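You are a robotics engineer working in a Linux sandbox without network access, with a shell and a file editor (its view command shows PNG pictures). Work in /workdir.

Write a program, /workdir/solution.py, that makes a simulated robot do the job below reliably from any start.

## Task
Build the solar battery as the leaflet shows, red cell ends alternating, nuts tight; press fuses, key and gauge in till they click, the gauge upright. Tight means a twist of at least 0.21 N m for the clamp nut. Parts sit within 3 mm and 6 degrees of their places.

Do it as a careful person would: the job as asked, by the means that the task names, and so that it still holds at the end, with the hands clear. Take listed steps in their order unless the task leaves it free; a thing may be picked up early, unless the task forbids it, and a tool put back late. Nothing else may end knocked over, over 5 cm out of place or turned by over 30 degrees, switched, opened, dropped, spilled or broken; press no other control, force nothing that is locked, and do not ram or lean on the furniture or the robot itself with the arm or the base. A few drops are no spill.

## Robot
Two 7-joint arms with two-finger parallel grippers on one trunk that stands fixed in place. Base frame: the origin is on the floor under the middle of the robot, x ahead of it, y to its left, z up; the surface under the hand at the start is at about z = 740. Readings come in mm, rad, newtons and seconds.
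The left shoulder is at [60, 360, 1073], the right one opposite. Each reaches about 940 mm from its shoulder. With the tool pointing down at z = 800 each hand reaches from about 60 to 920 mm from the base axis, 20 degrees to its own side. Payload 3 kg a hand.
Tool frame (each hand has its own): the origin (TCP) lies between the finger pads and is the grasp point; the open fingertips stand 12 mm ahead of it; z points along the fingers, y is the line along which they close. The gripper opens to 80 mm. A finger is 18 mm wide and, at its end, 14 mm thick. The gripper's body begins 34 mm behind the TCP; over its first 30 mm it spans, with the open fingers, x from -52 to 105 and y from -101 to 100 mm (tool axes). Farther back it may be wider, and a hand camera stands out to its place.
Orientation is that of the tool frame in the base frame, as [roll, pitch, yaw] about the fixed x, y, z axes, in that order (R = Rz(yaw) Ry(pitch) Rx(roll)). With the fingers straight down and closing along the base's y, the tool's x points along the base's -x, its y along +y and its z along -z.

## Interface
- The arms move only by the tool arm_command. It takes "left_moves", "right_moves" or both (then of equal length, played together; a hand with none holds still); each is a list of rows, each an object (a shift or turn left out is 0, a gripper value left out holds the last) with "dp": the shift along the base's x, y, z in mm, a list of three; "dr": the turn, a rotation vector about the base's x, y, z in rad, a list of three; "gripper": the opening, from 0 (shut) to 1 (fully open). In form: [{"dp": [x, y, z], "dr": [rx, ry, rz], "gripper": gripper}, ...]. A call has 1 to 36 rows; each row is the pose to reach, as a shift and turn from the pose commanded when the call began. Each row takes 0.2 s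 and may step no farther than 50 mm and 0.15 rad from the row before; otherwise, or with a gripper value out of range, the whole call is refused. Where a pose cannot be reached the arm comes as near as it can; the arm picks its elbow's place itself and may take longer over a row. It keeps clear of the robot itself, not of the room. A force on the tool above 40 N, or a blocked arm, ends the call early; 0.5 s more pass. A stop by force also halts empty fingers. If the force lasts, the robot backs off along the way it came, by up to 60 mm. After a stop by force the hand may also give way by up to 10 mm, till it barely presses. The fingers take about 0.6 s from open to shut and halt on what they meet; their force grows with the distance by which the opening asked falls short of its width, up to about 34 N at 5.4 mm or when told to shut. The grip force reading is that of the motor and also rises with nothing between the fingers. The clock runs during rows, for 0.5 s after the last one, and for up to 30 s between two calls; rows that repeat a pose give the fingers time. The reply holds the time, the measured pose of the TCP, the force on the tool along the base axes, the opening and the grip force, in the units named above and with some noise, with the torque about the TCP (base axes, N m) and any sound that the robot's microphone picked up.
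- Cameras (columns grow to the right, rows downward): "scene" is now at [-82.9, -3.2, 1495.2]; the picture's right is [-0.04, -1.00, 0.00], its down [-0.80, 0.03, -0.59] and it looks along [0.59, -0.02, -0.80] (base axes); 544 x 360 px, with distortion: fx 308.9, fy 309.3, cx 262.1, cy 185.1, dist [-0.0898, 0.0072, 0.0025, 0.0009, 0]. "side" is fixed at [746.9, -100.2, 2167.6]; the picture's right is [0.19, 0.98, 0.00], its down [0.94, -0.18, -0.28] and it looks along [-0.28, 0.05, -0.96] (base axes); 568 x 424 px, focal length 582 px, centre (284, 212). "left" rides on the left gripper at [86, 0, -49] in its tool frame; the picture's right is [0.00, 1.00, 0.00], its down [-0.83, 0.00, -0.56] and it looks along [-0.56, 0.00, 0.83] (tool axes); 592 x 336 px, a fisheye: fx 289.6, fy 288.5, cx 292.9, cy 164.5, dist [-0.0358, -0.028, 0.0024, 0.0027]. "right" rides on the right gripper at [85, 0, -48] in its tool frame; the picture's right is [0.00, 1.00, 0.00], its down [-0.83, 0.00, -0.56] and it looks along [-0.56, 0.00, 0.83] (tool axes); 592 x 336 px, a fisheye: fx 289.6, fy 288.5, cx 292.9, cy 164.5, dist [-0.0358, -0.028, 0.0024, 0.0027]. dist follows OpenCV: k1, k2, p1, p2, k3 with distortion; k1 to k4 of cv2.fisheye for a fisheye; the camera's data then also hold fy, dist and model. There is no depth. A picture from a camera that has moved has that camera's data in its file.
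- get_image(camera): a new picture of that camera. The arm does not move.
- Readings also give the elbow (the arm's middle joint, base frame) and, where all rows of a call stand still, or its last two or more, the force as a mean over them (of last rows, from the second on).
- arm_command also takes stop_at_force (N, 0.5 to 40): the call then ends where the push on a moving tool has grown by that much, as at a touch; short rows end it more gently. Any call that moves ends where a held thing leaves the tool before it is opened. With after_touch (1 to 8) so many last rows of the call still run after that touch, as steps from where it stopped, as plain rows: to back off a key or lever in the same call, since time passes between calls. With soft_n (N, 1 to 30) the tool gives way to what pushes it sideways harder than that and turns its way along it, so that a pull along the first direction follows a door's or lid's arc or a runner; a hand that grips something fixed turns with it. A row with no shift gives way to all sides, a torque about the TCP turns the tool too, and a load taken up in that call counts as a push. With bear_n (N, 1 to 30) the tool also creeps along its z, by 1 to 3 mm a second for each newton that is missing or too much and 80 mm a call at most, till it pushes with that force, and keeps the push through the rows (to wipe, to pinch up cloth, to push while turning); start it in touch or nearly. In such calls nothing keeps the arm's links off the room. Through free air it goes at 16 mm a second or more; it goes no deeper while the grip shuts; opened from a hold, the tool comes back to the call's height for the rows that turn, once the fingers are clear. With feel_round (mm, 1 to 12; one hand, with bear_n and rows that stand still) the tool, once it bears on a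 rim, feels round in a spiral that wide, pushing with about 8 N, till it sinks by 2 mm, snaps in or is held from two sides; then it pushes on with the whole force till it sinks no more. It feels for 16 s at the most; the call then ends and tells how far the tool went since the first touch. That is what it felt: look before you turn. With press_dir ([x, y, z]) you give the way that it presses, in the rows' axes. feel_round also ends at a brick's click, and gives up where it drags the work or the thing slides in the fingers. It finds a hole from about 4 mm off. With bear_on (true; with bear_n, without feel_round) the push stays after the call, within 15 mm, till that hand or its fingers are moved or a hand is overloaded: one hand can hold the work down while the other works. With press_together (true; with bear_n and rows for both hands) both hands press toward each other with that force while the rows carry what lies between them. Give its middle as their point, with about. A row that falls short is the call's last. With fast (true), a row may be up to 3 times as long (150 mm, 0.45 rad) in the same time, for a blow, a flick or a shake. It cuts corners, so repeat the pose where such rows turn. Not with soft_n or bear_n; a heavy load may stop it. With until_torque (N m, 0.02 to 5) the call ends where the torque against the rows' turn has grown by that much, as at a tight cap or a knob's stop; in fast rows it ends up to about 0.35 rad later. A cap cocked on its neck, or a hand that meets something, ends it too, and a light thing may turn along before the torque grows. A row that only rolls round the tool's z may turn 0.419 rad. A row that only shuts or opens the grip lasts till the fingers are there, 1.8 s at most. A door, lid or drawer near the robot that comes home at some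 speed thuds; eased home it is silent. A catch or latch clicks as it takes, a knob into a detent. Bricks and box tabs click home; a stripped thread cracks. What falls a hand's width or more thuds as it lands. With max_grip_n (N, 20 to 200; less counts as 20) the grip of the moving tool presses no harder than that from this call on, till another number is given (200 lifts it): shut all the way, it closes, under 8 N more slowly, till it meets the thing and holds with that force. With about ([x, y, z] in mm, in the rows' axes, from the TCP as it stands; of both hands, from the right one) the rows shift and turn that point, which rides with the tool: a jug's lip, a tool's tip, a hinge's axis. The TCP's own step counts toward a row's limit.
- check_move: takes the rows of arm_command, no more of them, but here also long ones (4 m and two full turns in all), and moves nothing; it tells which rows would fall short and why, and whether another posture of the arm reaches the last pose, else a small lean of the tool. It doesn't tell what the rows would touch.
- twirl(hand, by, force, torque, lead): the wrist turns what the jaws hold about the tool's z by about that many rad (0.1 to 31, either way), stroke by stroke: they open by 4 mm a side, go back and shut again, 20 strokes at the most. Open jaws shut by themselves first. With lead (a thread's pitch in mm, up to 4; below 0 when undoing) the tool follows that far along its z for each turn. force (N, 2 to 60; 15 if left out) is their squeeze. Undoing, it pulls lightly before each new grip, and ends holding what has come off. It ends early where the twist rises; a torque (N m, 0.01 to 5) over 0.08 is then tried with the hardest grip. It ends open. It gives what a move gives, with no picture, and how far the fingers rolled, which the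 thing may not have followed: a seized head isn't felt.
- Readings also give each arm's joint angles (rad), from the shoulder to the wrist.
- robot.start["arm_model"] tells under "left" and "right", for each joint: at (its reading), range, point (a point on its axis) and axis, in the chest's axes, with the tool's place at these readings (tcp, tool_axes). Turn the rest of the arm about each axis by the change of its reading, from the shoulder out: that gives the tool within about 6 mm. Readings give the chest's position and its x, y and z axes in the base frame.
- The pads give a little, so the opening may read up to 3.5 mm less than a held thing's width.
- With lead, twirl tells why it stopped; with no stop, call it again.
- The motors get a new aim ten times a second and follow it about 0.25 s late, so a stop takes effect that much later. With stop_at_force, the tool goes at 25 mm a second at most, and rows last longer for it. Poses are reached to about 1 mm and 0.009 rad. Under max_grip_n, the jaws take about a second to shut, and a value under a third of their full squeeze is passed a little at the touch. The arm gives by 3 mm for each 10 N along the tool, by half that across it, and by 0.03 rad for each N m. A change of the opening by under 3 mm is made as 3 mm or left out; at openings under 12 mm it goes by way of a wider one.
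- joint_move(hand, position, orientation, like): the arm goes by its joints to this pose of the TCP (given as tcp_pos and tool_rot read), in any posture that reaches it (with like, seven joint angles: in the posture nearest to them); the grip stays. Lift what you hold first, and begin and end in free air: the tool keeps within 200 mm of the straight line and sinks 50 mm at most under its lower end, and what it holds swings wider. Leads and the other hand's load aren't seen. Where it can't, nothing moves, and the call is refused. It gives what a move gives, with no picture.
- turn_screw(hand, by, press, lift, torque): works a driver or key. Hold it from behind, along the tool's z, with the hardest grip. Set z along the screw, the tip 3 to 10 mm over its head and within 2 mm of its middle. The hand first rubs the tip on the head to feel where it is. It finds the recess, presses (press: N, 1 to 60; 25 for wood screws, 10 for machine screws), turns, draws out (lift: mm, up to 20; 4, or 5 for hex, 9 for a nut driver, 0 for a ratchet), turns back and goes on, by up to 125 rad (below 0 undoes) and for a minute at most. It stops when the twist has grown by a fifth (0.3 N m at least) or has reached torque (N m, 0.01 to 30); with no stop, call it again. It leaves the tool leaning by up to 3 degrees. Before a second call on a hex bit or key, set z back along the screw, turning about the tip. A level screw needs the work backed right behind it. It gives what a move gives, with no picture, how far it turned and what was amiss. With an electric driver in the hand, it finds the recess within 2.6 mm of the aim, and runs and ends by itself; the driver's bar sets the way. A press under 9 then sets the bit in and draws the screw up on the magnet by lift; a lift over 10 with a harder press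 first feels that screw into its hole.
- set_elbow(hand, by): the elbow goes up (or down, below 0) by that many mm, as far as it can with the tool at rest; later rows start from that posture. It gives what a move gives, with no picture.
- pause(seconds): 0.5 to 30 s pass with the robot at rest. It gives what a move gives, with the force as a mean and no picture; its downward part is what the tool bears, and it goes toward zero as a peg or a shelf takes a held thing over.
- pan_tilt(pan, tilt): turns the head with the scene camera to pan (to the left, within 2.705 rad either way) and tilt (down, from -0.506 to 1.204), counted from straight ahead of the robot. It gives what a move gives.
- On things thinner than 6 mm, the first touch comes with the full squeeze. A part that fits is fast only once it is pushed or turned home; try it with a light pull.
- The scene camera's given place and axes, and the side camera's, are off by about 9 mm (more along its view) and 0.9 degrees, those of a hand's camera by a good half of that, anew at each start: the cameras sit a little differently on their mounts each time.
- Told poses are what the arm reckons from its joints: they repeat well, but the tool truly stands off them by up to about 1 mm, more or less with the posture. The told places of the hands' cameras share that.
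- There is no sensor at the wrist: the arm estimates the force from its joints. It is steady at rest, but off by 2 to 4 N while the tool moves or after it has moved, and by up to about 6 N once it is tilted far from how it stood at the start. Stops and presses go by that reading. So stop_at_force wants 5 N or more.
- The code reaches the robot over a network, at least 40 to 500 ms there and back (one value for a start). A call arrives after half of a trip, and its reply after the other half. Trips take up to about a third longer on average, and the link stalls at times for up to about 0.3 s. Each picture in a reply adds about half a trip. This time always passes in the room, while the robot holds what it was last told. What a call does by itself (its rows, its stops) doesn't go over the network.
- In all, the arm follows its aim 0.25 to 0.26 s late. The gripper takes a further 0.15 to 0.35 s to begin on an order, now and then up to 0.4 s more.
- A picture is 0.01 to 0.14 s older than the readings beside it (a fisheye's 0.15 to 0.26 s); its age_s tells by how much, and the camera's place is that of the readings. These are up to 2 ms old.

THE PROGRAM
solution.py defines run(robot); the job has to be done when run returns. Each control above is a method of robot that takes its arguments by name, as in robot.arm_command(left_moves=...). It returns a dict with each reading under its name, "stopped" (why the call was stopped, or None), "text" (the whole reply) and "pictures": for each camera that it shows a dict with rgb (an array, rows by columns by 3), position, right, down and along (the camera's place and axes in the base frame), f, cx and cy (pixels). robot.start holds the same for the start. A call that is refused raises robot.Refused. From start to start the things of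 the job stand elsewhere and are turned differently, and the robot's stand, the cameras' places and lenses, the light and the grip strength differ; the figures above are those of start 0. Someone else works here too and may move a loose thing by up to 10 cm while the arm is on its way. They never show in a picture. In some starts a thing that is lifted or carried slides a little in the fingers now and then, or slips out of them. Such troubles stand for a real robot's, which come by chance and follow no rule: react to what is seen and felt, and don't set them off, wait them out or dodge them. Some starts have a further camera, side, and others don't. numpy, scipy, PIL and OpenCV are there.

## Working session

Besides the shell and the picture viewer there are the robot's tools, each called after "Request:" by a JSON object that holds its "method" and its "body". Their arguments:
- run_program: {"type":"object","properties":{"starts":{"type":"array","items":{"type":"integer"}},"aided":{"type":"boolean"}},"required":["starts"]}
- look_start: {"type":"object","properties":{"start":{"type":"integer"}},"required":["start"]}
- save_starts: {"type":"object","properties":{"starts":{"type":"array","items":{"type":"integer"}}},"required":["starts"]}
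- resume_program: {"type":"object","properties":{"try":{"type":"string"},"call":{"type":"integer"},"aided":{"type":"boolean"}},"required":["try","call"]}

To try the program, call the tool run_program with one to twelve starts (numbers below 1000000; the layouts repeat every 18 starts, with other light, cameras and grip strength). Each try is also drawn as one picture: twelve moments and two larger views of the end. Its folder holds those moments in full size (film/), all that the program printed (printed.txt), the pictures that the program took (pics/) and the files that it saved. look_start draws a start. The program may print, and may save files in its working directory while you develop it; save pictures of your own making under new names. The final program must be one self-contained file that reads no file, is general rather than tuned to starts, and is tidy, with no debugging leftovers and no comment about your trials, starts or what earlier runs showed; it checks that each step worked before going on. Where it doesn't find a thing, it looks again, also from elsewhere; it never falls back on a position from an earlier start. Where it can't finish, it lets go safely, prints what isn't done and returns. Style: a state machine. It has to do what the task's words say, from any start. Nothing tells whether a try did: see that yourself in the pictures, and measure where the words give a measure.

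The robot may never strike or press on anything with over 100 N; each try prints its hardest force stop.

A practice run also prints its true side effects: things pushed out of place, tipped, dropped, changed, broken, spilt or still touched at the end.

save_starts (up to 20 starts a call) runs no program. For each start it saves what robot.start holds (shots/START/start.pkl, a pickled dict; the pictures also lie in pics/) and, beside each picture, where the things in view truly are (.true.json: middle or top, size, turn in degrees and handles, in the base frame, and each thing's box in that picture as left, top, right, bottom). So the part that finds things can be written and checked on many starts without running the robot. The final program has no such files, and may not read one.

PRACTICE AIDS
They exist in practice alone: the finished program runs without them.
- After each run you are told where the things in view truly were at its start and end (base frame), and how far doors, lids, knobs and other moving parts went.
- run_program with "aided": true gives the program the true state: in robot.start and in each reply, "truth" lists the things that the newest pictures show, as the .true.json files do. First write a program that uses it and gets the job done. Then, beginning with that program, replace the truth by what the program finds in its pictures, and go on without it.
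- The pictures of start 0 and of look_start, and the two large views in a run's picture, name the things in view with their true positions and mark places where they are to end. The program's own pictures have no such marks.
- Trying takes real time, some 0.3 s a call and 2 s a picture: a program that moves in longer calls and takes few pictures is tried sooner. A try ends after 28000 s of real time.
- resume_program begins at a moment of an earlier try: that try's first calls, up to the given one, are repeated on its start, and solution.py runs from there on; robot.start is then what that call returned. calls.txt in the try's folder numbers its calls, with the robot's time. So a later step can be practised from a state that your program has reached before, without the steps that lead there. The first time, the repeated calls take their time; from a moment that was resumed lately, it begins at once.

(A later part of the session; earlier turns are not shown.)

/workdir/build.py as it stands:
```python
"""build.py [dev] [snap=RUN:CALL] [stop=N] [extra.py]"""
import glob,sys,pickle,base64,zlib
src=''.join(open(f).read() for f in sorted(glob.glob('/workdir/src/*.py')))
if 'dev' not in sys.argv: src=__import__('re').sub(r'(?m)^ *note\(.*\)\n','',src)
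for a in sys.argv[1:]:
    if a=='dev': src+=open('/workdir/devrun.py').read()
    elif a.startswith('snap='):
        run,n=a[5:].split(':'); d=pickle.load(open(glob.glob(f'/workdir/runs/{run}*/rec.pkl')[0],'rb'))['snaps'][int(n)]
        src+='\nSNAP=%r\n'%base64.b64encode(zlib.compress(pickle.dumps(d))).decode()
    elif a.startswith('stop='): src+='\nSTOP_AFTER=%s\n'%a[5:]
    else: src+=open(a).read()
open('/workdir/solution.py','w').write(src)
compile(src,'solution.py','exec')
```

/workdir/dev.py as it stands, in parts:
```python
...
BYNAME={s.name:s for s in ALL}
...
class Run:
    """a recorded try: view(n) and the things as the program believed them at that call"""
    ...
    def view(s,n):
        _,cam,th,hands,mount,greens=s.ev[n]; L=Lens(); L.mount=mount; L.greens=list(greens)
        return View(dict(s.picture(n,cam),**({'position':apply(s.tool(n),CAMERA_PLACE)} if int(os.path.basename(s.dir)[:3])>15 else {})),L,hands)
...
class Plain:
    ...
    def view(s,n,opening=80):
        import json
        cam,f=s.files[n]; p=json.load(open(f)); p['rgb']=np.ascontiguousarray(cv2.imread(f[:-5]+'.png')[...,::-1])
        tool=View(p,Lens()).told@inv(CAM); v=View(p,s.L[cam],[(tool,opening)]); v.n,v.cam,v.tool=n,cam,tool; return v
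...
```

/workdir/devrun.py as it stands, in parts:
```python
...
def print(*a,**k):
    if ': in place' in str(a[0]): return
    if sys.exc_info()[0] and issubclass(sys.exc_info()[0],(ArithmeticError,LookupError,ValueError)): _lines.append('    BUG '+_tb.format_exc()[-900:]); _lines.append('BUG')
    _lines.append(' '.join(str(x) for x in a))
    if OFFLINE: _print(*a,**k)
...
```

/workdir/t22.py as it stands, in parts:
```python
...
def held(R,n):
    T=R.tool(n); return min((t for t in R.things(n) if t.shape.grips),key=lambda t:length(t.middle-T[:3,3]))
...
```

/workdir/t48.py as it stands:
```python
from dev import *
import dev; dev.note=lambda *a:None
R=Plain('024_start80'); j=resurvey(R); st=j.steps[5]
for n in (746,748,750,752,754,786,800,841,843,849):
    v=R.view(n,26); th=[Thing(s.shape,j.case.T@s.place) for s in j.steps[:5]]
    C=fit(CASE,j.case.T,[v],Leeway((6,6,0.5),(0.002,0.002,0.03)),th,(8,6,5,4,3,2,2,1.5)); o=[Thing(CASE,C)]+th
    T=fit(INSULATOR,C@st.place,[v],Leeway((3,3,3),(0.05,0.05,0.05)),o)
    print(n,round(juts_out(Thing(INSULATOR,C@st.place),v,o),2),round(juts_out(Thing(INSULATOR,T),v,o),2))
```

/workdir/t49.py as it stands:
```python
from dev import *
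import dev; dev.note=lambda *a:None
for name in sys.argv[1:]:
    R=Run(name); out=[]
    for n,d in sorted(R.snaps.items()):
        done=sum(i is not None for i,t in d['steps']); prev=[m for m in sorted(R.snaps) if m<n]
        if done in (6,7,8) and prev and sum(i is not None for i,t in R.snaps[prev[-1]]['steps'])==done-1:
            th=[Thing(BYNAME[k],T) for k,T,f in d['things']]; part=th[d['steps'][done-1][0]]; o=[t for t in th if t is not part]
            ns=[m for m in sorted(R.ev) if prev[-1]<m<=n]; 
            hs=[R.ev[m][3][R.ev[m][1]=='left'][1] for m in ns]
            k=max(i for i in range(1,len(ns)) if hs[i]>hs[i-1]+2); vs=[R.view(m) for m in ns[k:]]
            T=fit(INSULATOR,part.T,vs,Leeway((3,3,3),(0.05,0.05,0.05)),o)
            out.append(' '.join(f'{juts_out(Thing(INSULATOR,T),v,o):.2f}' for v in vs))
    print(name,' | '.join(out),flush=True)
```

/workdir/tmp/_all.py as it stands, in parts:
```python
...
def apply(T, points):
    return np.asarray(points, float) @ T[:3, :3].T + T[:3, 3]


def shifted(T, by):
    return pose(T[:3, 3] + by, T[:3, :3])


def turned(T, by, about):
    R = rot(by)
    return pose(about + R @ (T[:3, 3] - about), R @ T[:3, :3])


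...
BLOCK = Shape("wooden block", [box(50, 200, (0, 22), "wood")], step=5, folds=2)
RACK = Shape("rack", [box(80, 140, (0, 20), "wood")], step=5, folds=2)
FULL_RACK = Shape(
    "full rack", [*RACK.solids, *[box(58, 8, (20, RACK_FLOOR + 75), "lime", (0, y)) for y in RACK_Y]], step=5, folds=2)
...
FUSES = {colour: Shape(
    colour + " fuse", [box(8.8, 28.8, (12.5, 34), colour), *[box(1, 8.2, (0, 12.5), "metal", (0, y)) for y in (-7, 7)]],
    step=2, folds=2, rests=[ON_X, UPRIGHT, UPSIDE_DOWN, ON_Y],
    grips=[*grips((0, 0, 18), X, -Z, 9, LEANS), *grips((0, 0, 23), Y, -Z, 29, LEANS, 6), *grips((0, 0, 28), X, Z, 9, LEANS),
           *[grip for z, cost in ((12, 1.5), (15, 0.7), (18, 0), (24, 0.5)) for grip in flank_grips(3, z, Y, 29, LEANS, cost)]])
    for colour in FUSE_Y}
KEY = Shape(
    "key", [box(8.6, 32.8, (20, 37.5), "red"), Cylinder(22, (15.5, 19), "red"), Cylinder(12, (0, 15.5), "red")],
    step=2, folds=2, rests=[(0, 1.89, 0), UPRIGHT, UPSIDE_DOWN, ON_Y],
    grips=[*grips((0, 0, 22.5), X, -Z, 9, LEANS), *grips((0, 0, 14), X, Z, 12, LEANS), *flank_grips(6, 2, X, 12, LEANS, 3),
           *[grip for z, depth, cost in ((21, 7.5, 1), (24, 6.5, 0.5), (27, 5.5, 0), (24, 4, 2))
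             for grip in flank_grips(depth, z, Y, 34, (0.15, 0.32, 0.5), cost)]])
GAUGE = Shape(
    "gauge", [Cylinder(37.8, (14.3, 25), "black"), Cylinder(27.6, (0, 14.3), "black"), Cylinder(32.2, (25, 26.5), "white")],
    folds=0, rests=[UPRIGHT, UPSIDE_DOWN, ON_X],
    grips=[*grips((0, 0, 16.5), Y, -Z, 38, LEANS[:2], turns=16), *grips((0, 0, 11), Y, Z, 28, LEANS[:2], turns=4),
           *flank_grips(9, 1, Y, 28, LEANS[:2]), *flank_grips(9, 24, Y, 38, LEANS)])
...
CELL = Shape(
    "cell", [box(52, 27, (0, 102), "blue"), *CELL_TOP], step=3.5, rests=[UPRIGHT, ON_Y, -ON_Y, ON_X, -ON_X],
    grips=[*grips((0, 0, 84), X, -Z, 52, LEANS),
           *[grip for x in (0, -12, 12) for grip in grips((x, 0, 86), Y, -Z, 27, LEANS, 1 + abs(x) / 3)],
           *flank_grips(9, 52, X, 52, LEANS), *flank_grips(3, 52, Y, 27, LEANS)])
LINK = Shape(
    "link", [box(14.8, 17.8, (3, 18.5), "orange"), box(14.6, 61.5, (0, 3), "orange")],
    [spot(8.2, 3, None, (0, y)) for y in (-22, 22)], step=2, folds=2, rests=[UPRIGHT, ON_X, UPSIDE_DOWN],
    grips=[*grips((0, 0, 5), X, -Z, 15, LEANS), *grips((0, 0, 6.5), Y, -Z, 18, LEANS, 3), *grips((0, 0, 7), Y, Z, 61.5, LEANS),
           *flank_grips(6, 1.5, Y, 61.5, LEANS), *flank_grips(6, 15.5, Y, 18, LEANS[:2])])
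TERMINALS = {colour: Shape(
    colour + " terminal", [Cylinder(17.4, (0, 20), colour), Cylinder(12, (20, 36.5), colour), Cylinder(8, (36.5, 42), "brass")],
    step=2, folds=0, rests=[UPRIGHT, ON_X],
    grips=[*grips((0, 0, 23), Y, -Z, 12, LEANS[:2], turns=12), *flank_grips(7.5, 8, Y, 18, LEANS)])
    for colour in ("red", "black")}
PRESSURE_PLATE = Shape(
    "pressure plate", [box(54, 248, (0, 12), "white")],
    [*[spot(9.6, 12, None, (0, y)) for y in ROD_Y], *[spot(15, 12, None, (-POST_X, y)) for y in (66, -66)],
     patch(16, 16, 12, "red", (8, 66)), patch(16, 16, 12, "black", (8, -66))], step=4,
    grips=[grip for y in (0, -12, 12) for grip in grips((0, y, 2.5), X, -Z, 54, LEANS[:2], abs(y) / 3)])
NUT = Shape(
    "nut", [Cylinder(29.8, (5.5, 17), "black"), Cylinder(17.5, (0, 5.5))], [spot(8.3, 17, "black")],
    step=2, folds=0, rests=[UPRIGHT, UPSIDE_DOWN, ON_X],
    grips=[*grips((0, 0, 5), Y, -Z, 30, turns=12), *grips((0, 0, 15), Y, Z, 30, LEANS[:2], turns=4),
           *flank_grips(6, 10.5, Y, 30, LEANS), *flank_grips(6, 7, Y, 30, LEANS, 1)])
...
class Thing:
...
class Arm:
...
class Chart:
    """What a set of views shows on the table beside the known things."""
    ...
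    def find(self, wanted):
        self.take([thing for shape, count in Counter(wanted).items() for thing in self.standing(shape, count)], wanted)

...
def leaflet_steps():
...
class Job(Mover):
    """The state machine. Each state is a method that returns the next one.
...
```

```bash
cd /workdir; export OMP_NUM_THREADS=1 OPENBLAS_NUM_THREADS=1; cat > t55.py <<'E'
# survey again with the present sources and compare with what the run found
from dev import *
import dev; dev.note=lambda *a:None
for name in sys.argv[1:]:
    R=Run(name); n0=min(R.snaps); old=[Thing(BYNAME[k],T) for k,T,f in R.snaps[n0]['things']]
    mounts={a:e['mount'] for a,e in zip(('right','left'),R.snaps[n0]['arms'])}
    views=[]
    for n in sorted(R.ev):
        if n<=n0: v=R.view(n); v.lens.mount=mounts[R.ev[n][1]]; views.append(v)
    j=Job.__new__(Job); j.steps=leaflet_steps(); j.step=j.steps[0]; j.lost=[]; j.arms=[]; j.case=old[0]
    chart=Chart(views,old[:2])
    chart.find([PRESSURE_PLATE, FULL_RACK, BLOCK] + [CELL] * 4)
    chart.find([LINK] * 3 + [GAUGE, KEY, NUT, NUT, *FUSES.values()])
    chart.find(list(TERMINALS.values()))
    fr=[t for t in chart.things if t.shape is FULL_RACK]; rk=next(t for t in old if t.shape is RACK)
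    print(name,len(chart.things),[(round(t.quality,2),(t.T-rk.T)[:3,3].round(1)) for t in fr],flush=True)
E
(python3 t48.py; python3 t49.py 025_start79 025_start80 025_start83 025_start85 025_start87 025_start89 025_start90 025_start91 025_start92 025_start93 025_start94 025_start95) > tmp/o1.txt 2>&1 &
python3 t55.py 025_start79 025_start80 025_start83 025_start85 025_start87 025_start89 025_start90 025_start91 025_start92 025_start93 025_start94 025_start95; wait; cat tmp/o1.txt
```

```text
025_start79 20 [(0.78, array([1.4, 0.3, 0.1]))]
025_start80 20 [(0.77, array([ 0. , -0.2,  0.1]))]
025_start83 21 [(0.86, array([ 0.1, -0.2, -0.1]))]
025_start85 21 [(0.82, array([-0.5, -0.4, -0.1]))]
025_start87 21 [(0.88, array([-0. ,  0.1,  0. ]))]
025_start89 21 [(0.86, array([-0.2, -0.2, -0. ]))]
025_start90 21 [(0.81, array([ 0.1,  0.5, -0.1]))]
025_start91 21 [(0.86, array([ 0., -0., -0.]))]
025_start92 20 [(0.86, array([-0.1, -0.3,  0.1]))]
025_start93 21 [(0.79, array([-0.7, -0.5,  0. ]))]
025_start94 21 [(0.84, array([ 1.4, -0.5,  0. ]))]
025_start95 20 [(0.75, array([0. , 0.7, 0. ]))]
746 0.08 0.1
748 0.15 0.12
750 0.37 0.4
752 0.04 0.05
754 0.35 0.34
786 0.35 0.37
800 0.27 0.26
841 0.48 0.46
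843 0.49 0.47
849 0.49 0.47
025_start79 0.00 0.00 | 0.04 0.00 0.00 0.00 0.00 | 0.10 0.00 0.00 0.01 0.00
025_start80 0.00 0.00 0.00 0.00 0.00 | 0.00 0.00 | 0.00 0.00 0.00 0.00 0.00
025_start83 0.00 0.00 0.00 0.00 0.00 | 0.00 0.00 | 0.00 0.00
025_start85 0.00 0.00 | 0.00 0.01 | 0.00 0.00
025_start87 0.00 0.00 | 0.00 0.00 | 0.00 0.00
025_start89 0.00 0.00 | 0.00 0.00 | 0.00 0.00
025_start90 0.01 0.00 | 0.00 0.00 | 0.00 0.00
025_start91 0.00 0.00 0.00 0.00 0.00 | 0.00 0.00 | 0.00 0.00
025_start92 0.00 0.00 | 0.00 0.00 | 0.00 0.00 0.00 0.00 0.00
025_start93 0.00 0.00 | 0.00 0.00 | 0.00 0.00
025_start94 0.00 0.00 0.00 0.00 0.00 | 0.00 0.00 | 0.00 0.00
025_start95 0.00 0.00 0.00 0.00 0.00 | 0.00 0.00 | 0.00 0.00
```

```bash
cd /workdir; export OMP_NUM_THREADS=1 OPENBLAS_NUM_THREADS=1; cp -r src old/src_pre026; python3 build.py dev; timeout 500 python3 smoke.py 3 | tail -4 | cut -c1-200; python3 build.py dev snap=025_start92:594; cat fix.sh tr.sh; head -3 runs/025_start92/calls.txt; sed -n 594,596p runs/025_start92/calls.txt | cut -c1-150
```

```text
@496 nut at [ 689. -207.  749.] right w30 p[ 0.  0. 17.] z[ 0.  0. -1.] to [570.  -9. 886.] yaw 0.0 cpu 21
the battery is built
calls 524 cpu 21 done 20 troubles []
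start 3 calls 333 rows 2511
#!/bin/bash
# fix.sh RUN: put the dev log where the tools read it
for d in runs/$1*; do [ -f $d/log.txt ] && cp $d/log.txt $d/printed.txt; done
#!/bin/bash
# tr.sh RUN [before] [after]: context of each trouble
for d in runs/$1*; do echo "=== $d"; grep -v "^\.\.\.\." $d/printed.txt | awk '!(s==$0){print} {s=$0}' | grep -E -B${2:-4} -A${3:-2} "^[a-z ]+: |Traceback|MISSING" | cut -c1-${4:-175} | head -${5:-40}; done
1 3.2 s arm_command
2 3.5 s get_image
3 5.8 s arm_command
594 1136.9 s get_image
595 1141.2 s arm_command
596 1141.6 s get_image
```

Request:
{"method": "resume_program", "body": {"try": "025_start92", "call": 594}}

```text
start 92: the program ran to its end; ended at 1641 s after 92 calls; force stops 0; side effects: none; picture: runs/026_start92/film.png
truly, at the start (base frame, mm): battery cell middle [639.0, 82.0, 798.0], turned -1.0 degrees; battery cell middle [574.0, 182.0, 798.0], turned -26.0 degrees; battery cell middle [440.0, 351.0, 798.0], turned 146.0 degrees; battery cell middle [735.0, 227.0, 798.0], turned -138.0 degrees; insulating plate middle [352.0, 229.0, 782.0], turned -79.0 degrees; copper link middle [430.0, -448.0, 749.0], turned -174.0 degrees; insulating plate middle [361.0, 185.0, 782.0], turned -79.0 degrees; copper link middle [527.0, -235.0, 749.0], turned -87.0 degrees; insulating plate middle [369.0, 140.0, 782.0], turned -79.0 degrees; copper link middle [451.0, -242.0, 749.0], turned -136.0 degrees; red terminal middle [479.0, -322.0, 761.0], turned 85.0 degrees; black terminal middle [322.0, -272.0, 761.0], turned -145.0 degrees; pressure plate middle [371.0, -43.0, 746.0], turned -97.0 degrees; clamp nut middle [367.0, -201.0, 748.0], turned 0.0 degrees; clamp nut middle [373.0, -286.0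, 748.0], turned -170.0 degrees; red fuse middle [327.0, -126.0, 751.0], turned -97.0 degrees
truly, at the end (base frame, mm): battery cell middle [569.0, -28.0, 806.0], turned 89.0 degrees; battery cell middle [570.0, 16.0, 806.0], turned -90.0 degrees; battery cell middle [570.0, -116.0, 806.0], turned 90.0 degrees; battery cell middle [570.0, -71.0, 806.0], turned -90.0 degrees; insulating plate middle [570.0, -94.0, 785.0], turned 90.0 degrees; copper link middle [586.0, -94.0, 865.0], turned -90.0 degrees; insulating plate middle [569.0, -50.0, 785.0], turned -90.0 degrees; copper link middle [585.0, -6.0, 865.0], turned -92.0 degrees; insulating plate middle [570.0, -6.0, 785.0], turned -90.0 degrees; copper link middle [555.0, -49.0, 865.0], turned -90.0 degrees; red terminal middle [556.0, 16.0, 877.0], turned 79.0 degrees; black terminal middle [555.0, -117.0, 877.0], turned -18.0 degrees; pressure plate middle [570.0, -51.0, 881.0], turned -90.0 degrees; clamp nut middle [570.0, 60.0, 896.0], turned -32.0 degrees; clamp nut middle [569.0, -160.0, 896.0], turned -20.0 degrees; red fuse middle [490.0, 49.0, 777.0], turned 90.0 degrees
the battery is built
calls 686 cpu 6 done 20 troubles [('insulating plate', 1), ('link', 1)]
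```

```bash
cd /workdir; head -24 runs/026_start92/log.txt | cut -c1-260
```

```text
@594 pressure plate at [371. -43. 746.] right w54 p[ 0.  0. 14.] z[ 0.  0. -1.] to [570. -50. 875.] yaw 1.6 cpu 1
    sight 596 [-0.4  0.5  0.3] [-0.1  0.   0.3] 0.95 
    sight 598 [-0.3  0.3  0.2] [ 0.1  0.3 -0. ] 0.91 
    sight 601 [ 0.   0.2 -0.2] [0.1 0.3 0. ] 0.94 
    in hand 603 [ 0.1 -0.  -0. ] roll 0.0 0.9 0.01 
    in hand 606 [-0. -0. -0.] roll 0.0 0.88 -0.0 
    case [0. 0. 0.] 0.0 0
    case [0. 0. 0.] 0.0 0
    in hand 608 [-0.   0.1 -0. ] roll 0.0 0.9 0.0 
    case [ 0.09 -0.32  0.58] 0.27 198
    sunk [-0.48  0.36 27.72] [-1.8 -1.1  2.6]
      [611] arm_command: the right went: [0.2, 1.0, -27.2] | stopped in row 3 (right hand): it sank and bears again, or is held from two sides
    felt [-0.18  1.56  0.82] [-1.5 -1.9  0.7]
    case [-1.33  0.85 -0.65] 0.52 222
    check [0.85 0.2  1.71] [-0.  -0.6  0.4] 0.71 
@616 nut at [ 367. -200.  749.] left w30 p[ 0.  0. 17.] z[ 0.  0. -1.] to [571.  60. 887.] yaw -0.5 cpu 3
    sight 619 [ 0.3 -0.5 -0.6] [ 0.1  0.  -0. ] 0.83 
    sight 621 [ 0.2 -0.  -0.5] [ 0.  0. -0.] 0.85 
    sight 624 [-0.4  0.3  0.8] [0.  0.1 0. ] 0.83 
    in hand 626 [-0.1  0.4 -0. ] roll 0.0 0.86 -0.45 
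    in hand 629 [-0.1  0.  -0. ] roll 0.0 0.85 -0.46 
    case [-0.04  0.34  0.46] 0.68 280
    case [-0.04  0.34  0.46] 0.68 280
    in hand 631 [ 0.  -0.1  0. ] roll 0.0 0.83 -0.43 
```

```bash
cd /workdir; cat > x_hook.py <<'E'

_seat=Job.seat
SKEW=0.012; BLIND=False
def _skewed(j):
    T=_seat(j)
    if j.step.shape is PRESSURE_PLATE and not j.step.troubles and any(a.held for a in j.arms):
        T=turned(shifted(T,[0,1.0,0]),Z*SKEW,apply(T,[0,-110,0]))
    return T
Job.seat=_skewed
_press=Arm.press
def _blind(a,force,rows=6,**o):
    if BLIND and a.held and a.held.shape is PRESSURE_PLATE and not _once:
        _once.append(1); a.clicks+=1; return
    return _press(a,force,rows,**o)
_once=[]
Arm.press=_blind
E
python3 build.py dev snap=025_start92:594 stop=18 x_hook.py
```

```text
(no output)
```

Request:
{"method": "resume_program", "body": {"try": "025_start92", "call": 594}}

```text
start 92: the program ran to its end; ended at 1177 s after 22 calls; force stops 0; side effects: none; picture: runs/027_start92/film.png
truly, at the start (base frame, mm): battery cell middle [639.0, 82.0, 798.0], turned -1.0 degrees; battery cell middle [574.0, 182.0, 798.0], turned -26.0 degrees; battery cell middle [440.0, 351.0, 798.0], turned 146.0 degrees; battery cell middle [735.0, 227.0, 798.0], turned -138.0 degrees; insulating plate middle [352.0, 229.0, 782.0], turned -79.0 degrees; copper link middle [430.0, -448.0, 749.0], turned -174.0 degrees; insulating plate middle [361.0, 185.0, 782.0], turned -79.0 degrees; copper link middle [527.0, -235.0, 749.0], turned -87.0 degrees; insulating plate middle [369.0, 140.0, 782.0], turned -79.0 degrees; copper link middle [451.0, -242.0, 749.0], turned -136.0 degrees; red terminal middle [479.0, -322.0, 761.0], turned 85.0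 degrees; black terminal middle [322.0, -272.0, 761.0], turned -145.0 degrees; pressure plate middle [371.0, -43.0, 746.0], turned -97.0 degrees; clamp nut middle [367.0, -201.0, 748.0], turned 0.0 degrees; clamp nut middle [373.0, -286.0, 748.0], turned -170.0 degrees; red fuse middle [327.0, -126.0, 751.0], turned -97.0 degrees
truly, at the end (base frame, mm): battery cell middle [570.0, -28.0, 806.0], turned 89.0 degrees; battery cell middle [571.0, 16.0, 806.0], turned -90.0 degrees; battery cell middle [570.0, -116.0, 806.0], turned 90.0 degrees; battery cell middle [571.0, -71.0, 806.0], turned -90.0 degrees; insulating plate middle [570.0, -94.0, 785.0], turned 90.0 degrees; insulating plate middle [570.0, -50.0, 785.0], turned -90.0 degrees; copper link middle [585.0, -6.0, 865.0], turned -92.0 degrees; insulating plate middle [570.0, -6.0, 785.0], turned -90.0 degrees; copper link middle [556.0, -49.0, 865.0], turned -90.0 degrees; red terminal middle [556.0, 16.0, 877.0], turned 79.0 degrees; black terminal middle [556.0, -116.0, 877.0], turned -17.0 degrees; pressure plate middle [570.0, -49.0, 881.0], turned -90.0 degrees; clamp nut middle [367.0, -201.0, 748.0], turned 0.0 degrees; clamp nut middle [373.0, -286.0, 748.0], turned -170.0 degrees; red fuse middle [490.0, 49.0, 777.0], turned 90.0 degrees; blue fuse middle [490.0, 3.0, 777.0], turned 90.0 degrees
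STOP at call 616
not done: nut, nut
calls 616 cpu 3 done 18 troubles [('insulating plate', 1), ('link', 1)]
```

```bash
cd /workdir; cat $(ls -d runs/0*_start92 | tail -1)/log.txt | cut -c1-260
```

```text
@594 pressure plate at [371. -43. 746.] right w54 p[ 0.  0. 14.] z[ 0.  0. -1.] to [570. -50. 875.] yaw 1.6 cpu 1
    sight 596 [-0.4  0.6  0.2] [-0.   0.1  0.2] 0.95 
    sight 598 [-0.3  0.1  0.3] [ 0.1  0.4 -0. ] 0.91 
    sight 601 [ 0.3  0.1 -0.1] [ 0.  -0.4  0.1] 0.84 
    in hand 603 [-0.1 -0.1 -0. ] roll 0.0 0.9 0.0 
    in hand 606 [-0.  0. -0.] roll 0.0 0.9 0.01 
    case [0. 0. 0.] 0.0 0
    case [0. 0. 0.] 0.0 0
    in hand 608 [ 0.1 -0.1  0. ] roll 0.0 0.9 -0.0 
    case [ 0.02 -0.4   0.14] 0.26 197
    sunk [ 0.4   0.4  11.44] [-0.5  0.6  0.5]
      [611] arm_command: the right went: [-0.5, 1.9, 0.3] | stopped in row 3 (right hand): it sank and bears again, or is held from two sides
    felt [0.2  2.2  1.04] [-0.6 -1.6  0.5]
    case [-0.87  0.12 -0.37] 0.52 221
    check [-0.41 -0.48  1.59] [ 0.  -0.7  1. ] 0.83 
STOP at call 616
not done: nut, nut
calls 616 cpu 3 done 18 troubles [('insulating plate', 1), ('link', 1)]
```

```bash
cd /workdir; sed -i 's/^SKEW=.*/SKEW=0.03; BLIND=False/' x_hook.py; python3 build.py dev snap=025_start92:594 stop=18 x_hook.py
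```

```text
(no output)
```

Request:
{"method": "resume_program", "body": {"try": "025_start92", "call": 594}}

```text
start 92: the program ran to its end; ended at 1249 s after 58 calls; force stops 0; side effects: none; picture: runs/028_start92/film.png
truly, at the start (base frame, mm): battery cell middle [639.0, 82.0, 798.0], turned -1.0 degrees; battery cell middle [574.0, 182.0, 798.0], turned -26.0 degrees; battery cell middle [440.0, 351.0, 798.0], turned 146.0 degrees; battery cell middle [735.0, 227.0, 798.0], turned -138.0 degrees; insulating plate middle [352.0, 229.0, 782.0], turned -79.0 degrees; copper link middle [430.0, -448.0, 749.0], turned -174.0 degrees; insulating plate middle [361.0, 185.0, 782.0], turned -79.0 degrees; copper link middle [527.0, -235.0, 749.0], turned -87.0 degrees; insulating plate middle [369.0, 140.0, 782.0], turned -79.0 degrees; copper link middle [451.0, -242.0, 749.0], turned -136.0 degrees; red terminal middle [479.0, -322.0, 761.0], turned 85.0 degrees; black terminal middle [322.0, -272.0, 761.0], turned -145.0 degrees; pressure plate middle [371.0, -43.0, 746.0], turned -97.0 degrees; clamp nut middle [367.0, -201.0, 748.0], turned 0.0 degrees; clamp nut middle [373.0, -286.0, 748.0], turned -170.0 degrees; red fuse middle [327.0, -126.0, 751.0], turned -97.0 degrees
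truly, at the end (base frame, mm): battery cell middle [570.0, -28.0, 806.0], turned 89.0 degrees; battery cell middle [571.0, 16.0, 806.0], turned -90.0 degrees; battery cell middle [570.0, -116.0, 806.0], turned 90.0 degrees; battery cell middle [571.0, -71.0, 806.0], turned -90.0 degrees; insulating plate middle [570.0, -94.0, 785.0], turned 90.0 degrees; insulating plate middle [570.0, -50.0, 785.0], turned -90.0 degrees; insulating plate middle [570.0, -6.0, 785.0], turned -90.0 degrees; copper link middle [556.0, -49.0, 865.0], turned -90.0 degrees; red terminal middle [556.0, 16.0, 877.0], turned 79.0 degrees; black terminal middle [556.0, -117.0, 877.0], turned -18.0 degrees; pressure plate middle [570.0, -51.0, 881.0], turned -90.0 degrees; clamp nut middle [367.0, -201.0, 748.0], turned 0.0 degrees; clamp nut middle [373.0, -286.0, 748.0], turned -170.0 degrees; red fuse middle [490.0, 49.0, 777.0], turned 90.0 degrees; blue fuse middle [490.0, 3.0, 777.0], turned 90.0 degrees; yellow fuse middle [490.0, -43.0, 777.0], turned 90.0 degrees
pressure plate: it does not go in
STOP at call 652
not done: nut, nut
calls 652 cpu 6 done 18 troubles [('insulating plate', 1), ('link', 1), ('pressure plate', 1)]
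```

```bash
cd /workdir; cat $(ls -d runs/0*_start92 | tail -1)/log.txt | cut -c1-260; sed -i 's/^SKEW=.*/SKEW=0.02; BLIND=True/' x_hook.py; python3 build.py dev snap=025_start92:594 stop=18 x_hook.py
```

```text
@594 pressure plate at [371. -43. 746.] right w54 p[ 0.  0. 14.] z[ 0.  0. -1.] to [570. -50. 875.] yaw 1.6 cpu 1
    sight 596 [-0.5  0.7  0.4] [0.1 0.  0.2] 0.95 
    sight 598 [-0.2  0.1  0.1] [ 0.   0.1 -0. ] 0.94 
    sight 601 [ 0.   0.1 -0.2] [0.  0.1 0. ] 0.93 
    in hand 603 [-0.1  0.1 -0. ] roll 0.0 0.85 0.01 
    in hand 606 [ 0.  -0.1 -0. ] roll 0.0 0.9 0.0 
    case [0. 0. 0.] 0.0 0
    case [0. 0. 0.] 0.0 0
    in hand 608 [ 0.  -0.1 -0. ] roll 0.0 0.89 -0.0 
    case [-0.46 -0.47 -0.18] 0.24 186
    sunk [-0.29  0.18 28.1 ] [ 0.3 -1.4  2.6]
      [611] arm_command: the right went: [0.2, -0.2, -13.2] | stopped in row 3 (right hand): it sank and bears again, or is held from two sides
    felt [ 0.31  0.38 15.  ] [-1.8 -0.1  1.6]
pressure plate: it does not go in
    in hand 615 [-0.  0.  0.] roll 0.0 0.32 0.55 
    case [-0.67  0.56 -0.  ] 0.63 587
    FOUND pressure plate [580. 220. 746.] up [-0. -0.  1.] 0.92
@631 pressure plate at [580. 220. 746.] left w54 p[ 0.  0. 14.] z[ 0.  0. -1.] to [570. -50. 875.] yaw -1.6 cpu 4
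    sight 634 [-0.1 -0.3 -0.5] [-0.1 -0.2 -0.1] 0.95 
    sight 636 [-0.  -0.1 -0.3] [-0.3  0.1 -0. ] 0.95 
    sight 639 [-0.1 -0.   0. ] [-0.4 -0.  -0. ] 0.92 
    in hand 641 [-0.1  0.3  0. ] roll 0.0 0.88 -0.0 
    in hand 644 [-0.1  0.1  0. ] roll 0.0 0.84 -0.05 
    case [0. 0. 0.] 0.0 0
    case [0. 0. 0.] 0.0 0
    in hand 646 [0.  0.1 0. ] roll 0.0 0.86 -0.01 
    case [ 0.24 -1.28  0.56] 0.25 140
    sunk [0.1  0.47 1.31] [-0.7  2.  -0.7]
    case [-0.28 -0.22  0.09] 0.81 190
    check [ 0.74 -0.43  0.44] [-0.  -0.3 -0.1] 0.93 
STOP at call 652
not done: nut, nut
calls 652 cpu 6 done 18 troubles [('insulating plate', 1), ('link', 1), ('pressure plate', 1)]
```

Request:
{"method": "resume_program", "body": {"try": "025_start92", "call": 594}}

```text
start 92: the program ran to its end; ended at 1237 s after 56 calls; force stops 0; side effects: none; picture: runs/029_start92/film.png
truly, at the start (base frame, mm): battery cell middle [639.0, 82.0, 798.0], turned -1.0 degrees; battery cell middle [574.0, 182.0, 798.0], turned -26.0 degrees; battery cell middle [440.0, 351.0, 798.0], turned 146.0 degrees; battery cell middle [735.0, 227.0, 798.0], turned -138.0 degrees; insulating plate middle [352.0, 229.0, 782.0], turned -79.0 degrees; copper link middle [430.0, -448.0, 749.0], turned -174.0 degrees; insulating plate middle [361.0, 185.0, 782.0], turned -79.0 degrees; copper link middle [527.0, -235.0, 749.0], turned -87.0 degrees; insulating plate middle [369.0, 140.0, 782.0], turned -79.0 degrees; copper link middle [451.0, -242.0, 749.0], turned -136.0 degrees; red terminal middle [479.0, -322.0, 761.0], turned 85.0 degrees; black terminal middle [322.0, -272.0, 761.0], turned -145.0 degrees; pressure plate middle [371.0, -43.0, 746.0], turned -97.0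 degrees; clamp nut middle [367.0, -201.0, 748.0], turned 0.0 degrees; clamp nut middle [373.0, -286.0, 748.0], turned -170.0 degrees; red fuse middle [327.0, -126.0, 751.0], turned -97.0 degrees
truly, at the end (base frame, mm): battery cell middle [570.0, -27.0, 806.0], turned 89.0 degrees; battery cell middle [571.0, 17.0, 806.0], turned -90.0 degrees; battery cell middle [570.0, -116.0, 806.0], turned 90.0 degrees; battery cell middle [571.0, -71.0, 806.0], turned -90.0 degrees; insulating plate middle [570.0, -94.0, 785.0], turned 90.0 degrees; insulating plate middle [570.0, -50.0, 785.0], turned -90.0 degrees; copper link middle [585.0, -6.0, 865.0], turned -91.0 degrees; insulating plate middle [570.0, -6.0, 785.0], turned -90.0 degrees; copper link middle [556.0, -49.0, 865.0], turned -90.0 degrees; red terminal middle [556.0, 16.0, 877.0], turned 79.0 degrees; black terminal middle [556.0, -117.0, 877.0], turned -18.0 degrees; pressure plate middle [571.0, -50.0, 881.0], turned -90.0 degrees; clamp nut middle [367.0, -201.0, 748.0], turned 0.0 degrees; clamp nut middle [373.0, -286.0, 748.0], turned -170.0 degrees; red fuse middle [490.0, 49.0, 777.0], turned 90.0 degrees; blue fuse middle [490.0, 3.0, 777.0], turned 90.0 degrees
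pressure plate: it does not sit in its place
STOP at call 650
not done: nut, nut
calls 650 cpu 10 done 18 troubles [('insulating plate', 1), ('link', 1), ('pressure plate', 1)]
```

```bash
cd /workdir; cat $(ls -d runs/0*_start92 | tail -1)/log.txt | cut -c1-260
```

```text
@594 pressure plate at [371. -43. 746.] right w54 p[ 0.  0. 14.] z[ 0.  0. -1.] to [570. -50. 875.] yaw 1.6 cpu 1
    sight 596 [-0.5  0.7  0.4] [0.1 0.  0.2] 0.95 
    sight 598 [-0.2  0.1 -0.1] [0.  0.2 0. ] 0.94 
    sight 601 [0.1 0.  0. ] [-0.1 -0.4  0.1] 0.89 
    in hand 603 [-0.1  0.2 -0. ] roll 0.0 0.89 -0.0 
    in hand 606 [-0.1 -0.1 -0. ] roll 0.0 0.89 -0.01 
    case [0. 0. 0.] 0.0 0
    case [0. 0. 0.] 0.0 0
    in hand 608 [ 0.1 -0.2  0. ] roll 0.0 0.89 -0.0 
    case [-1.04  0.63  0.15] 0.38 191
    sunk [ 0.18 -0.55 17.5 ] [-0.4 -2.6  0.1]
    felt [ 0.18 -0.55 17.5 ] [-0.4 -2.6  0.1]
    pressed [ 0.58 -1.15 14.9 ] [-0.8 -4.7  5.3]
    follow [-0.6   1.    0.07  0.    0.    0.  ] [0.76, 0.13, 0.14, 0.76]
    case [-0.16 -0.02  1.02] 0.66 1101
    check [-0.28 -0.09  2.72] [ 0.6 -4.9 -0.1] 0.5 
pressure plate: it does not sit in its place
    case [-0.14 -0.16  0.73] 0.53 1286
    FOUND pressure plate [567. -50. 896.] up [0.08 0.12 0.99] 0.94
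@630 pressure plate at [567. -50. 896.] right w54 p[ 0. -0. 16.] z[-0.    0.15 -0.99] to [570. -49. 875.] yaw 1.6 cpu 8
    sight 632 [-0.2 -0.2 -0.1] [-0.1 -0.1  0. ] 0.96 
    sight 634 [-0.1  0.5 -0.1] [0.1 0.1 0. ] 0.95 
    sight 637 [0.  0.  0.1] [ 0.1 -0.4 -0. ] 0.92 
    in hand 639 [-0.1  0.1 -0. ] roll 0.0 0.89 -0.44 
    in hand 642 [-0. -0. -0.] roll 0.0 0.91 -0.27 
    case [0. 0. 0.] 0.0 0
    case [0. 0. 0.] 0.0 0
    in hand 644 [-0.  0. -0.] roll 0.0 0.91 -0.44 
    case [ 0.09 -0.24  0.04] 0.08 102
    sunk [0.66 0.61 1.12] [-0.7 -2.2  1.4]
    case [-0.68  0.03  0.46] 0.78 215
    check [ 1.13 -0.17  0.74] [ 0.  -1.8  0.1] 0.9 
STOP at call 650
not done: nut, nut
calls 650 cpu 10 done 18 troubles [('insulating plate', 1), ('link', 1), ('pressure plate', 1)]
```

```bash
cd /workdir; python3 build.py; python3 lint.py; wc -l solution.py; grep -n "note(" solution.py | head; cp -r src old/src_run030; cp solution.py old/solution_run030.py
```

```text
once: []
undefined: set()
2325 lines; long: []
comments: [' alone, its middle is only half as high.']
blank runs [] hdr []
2324 solution.py
```

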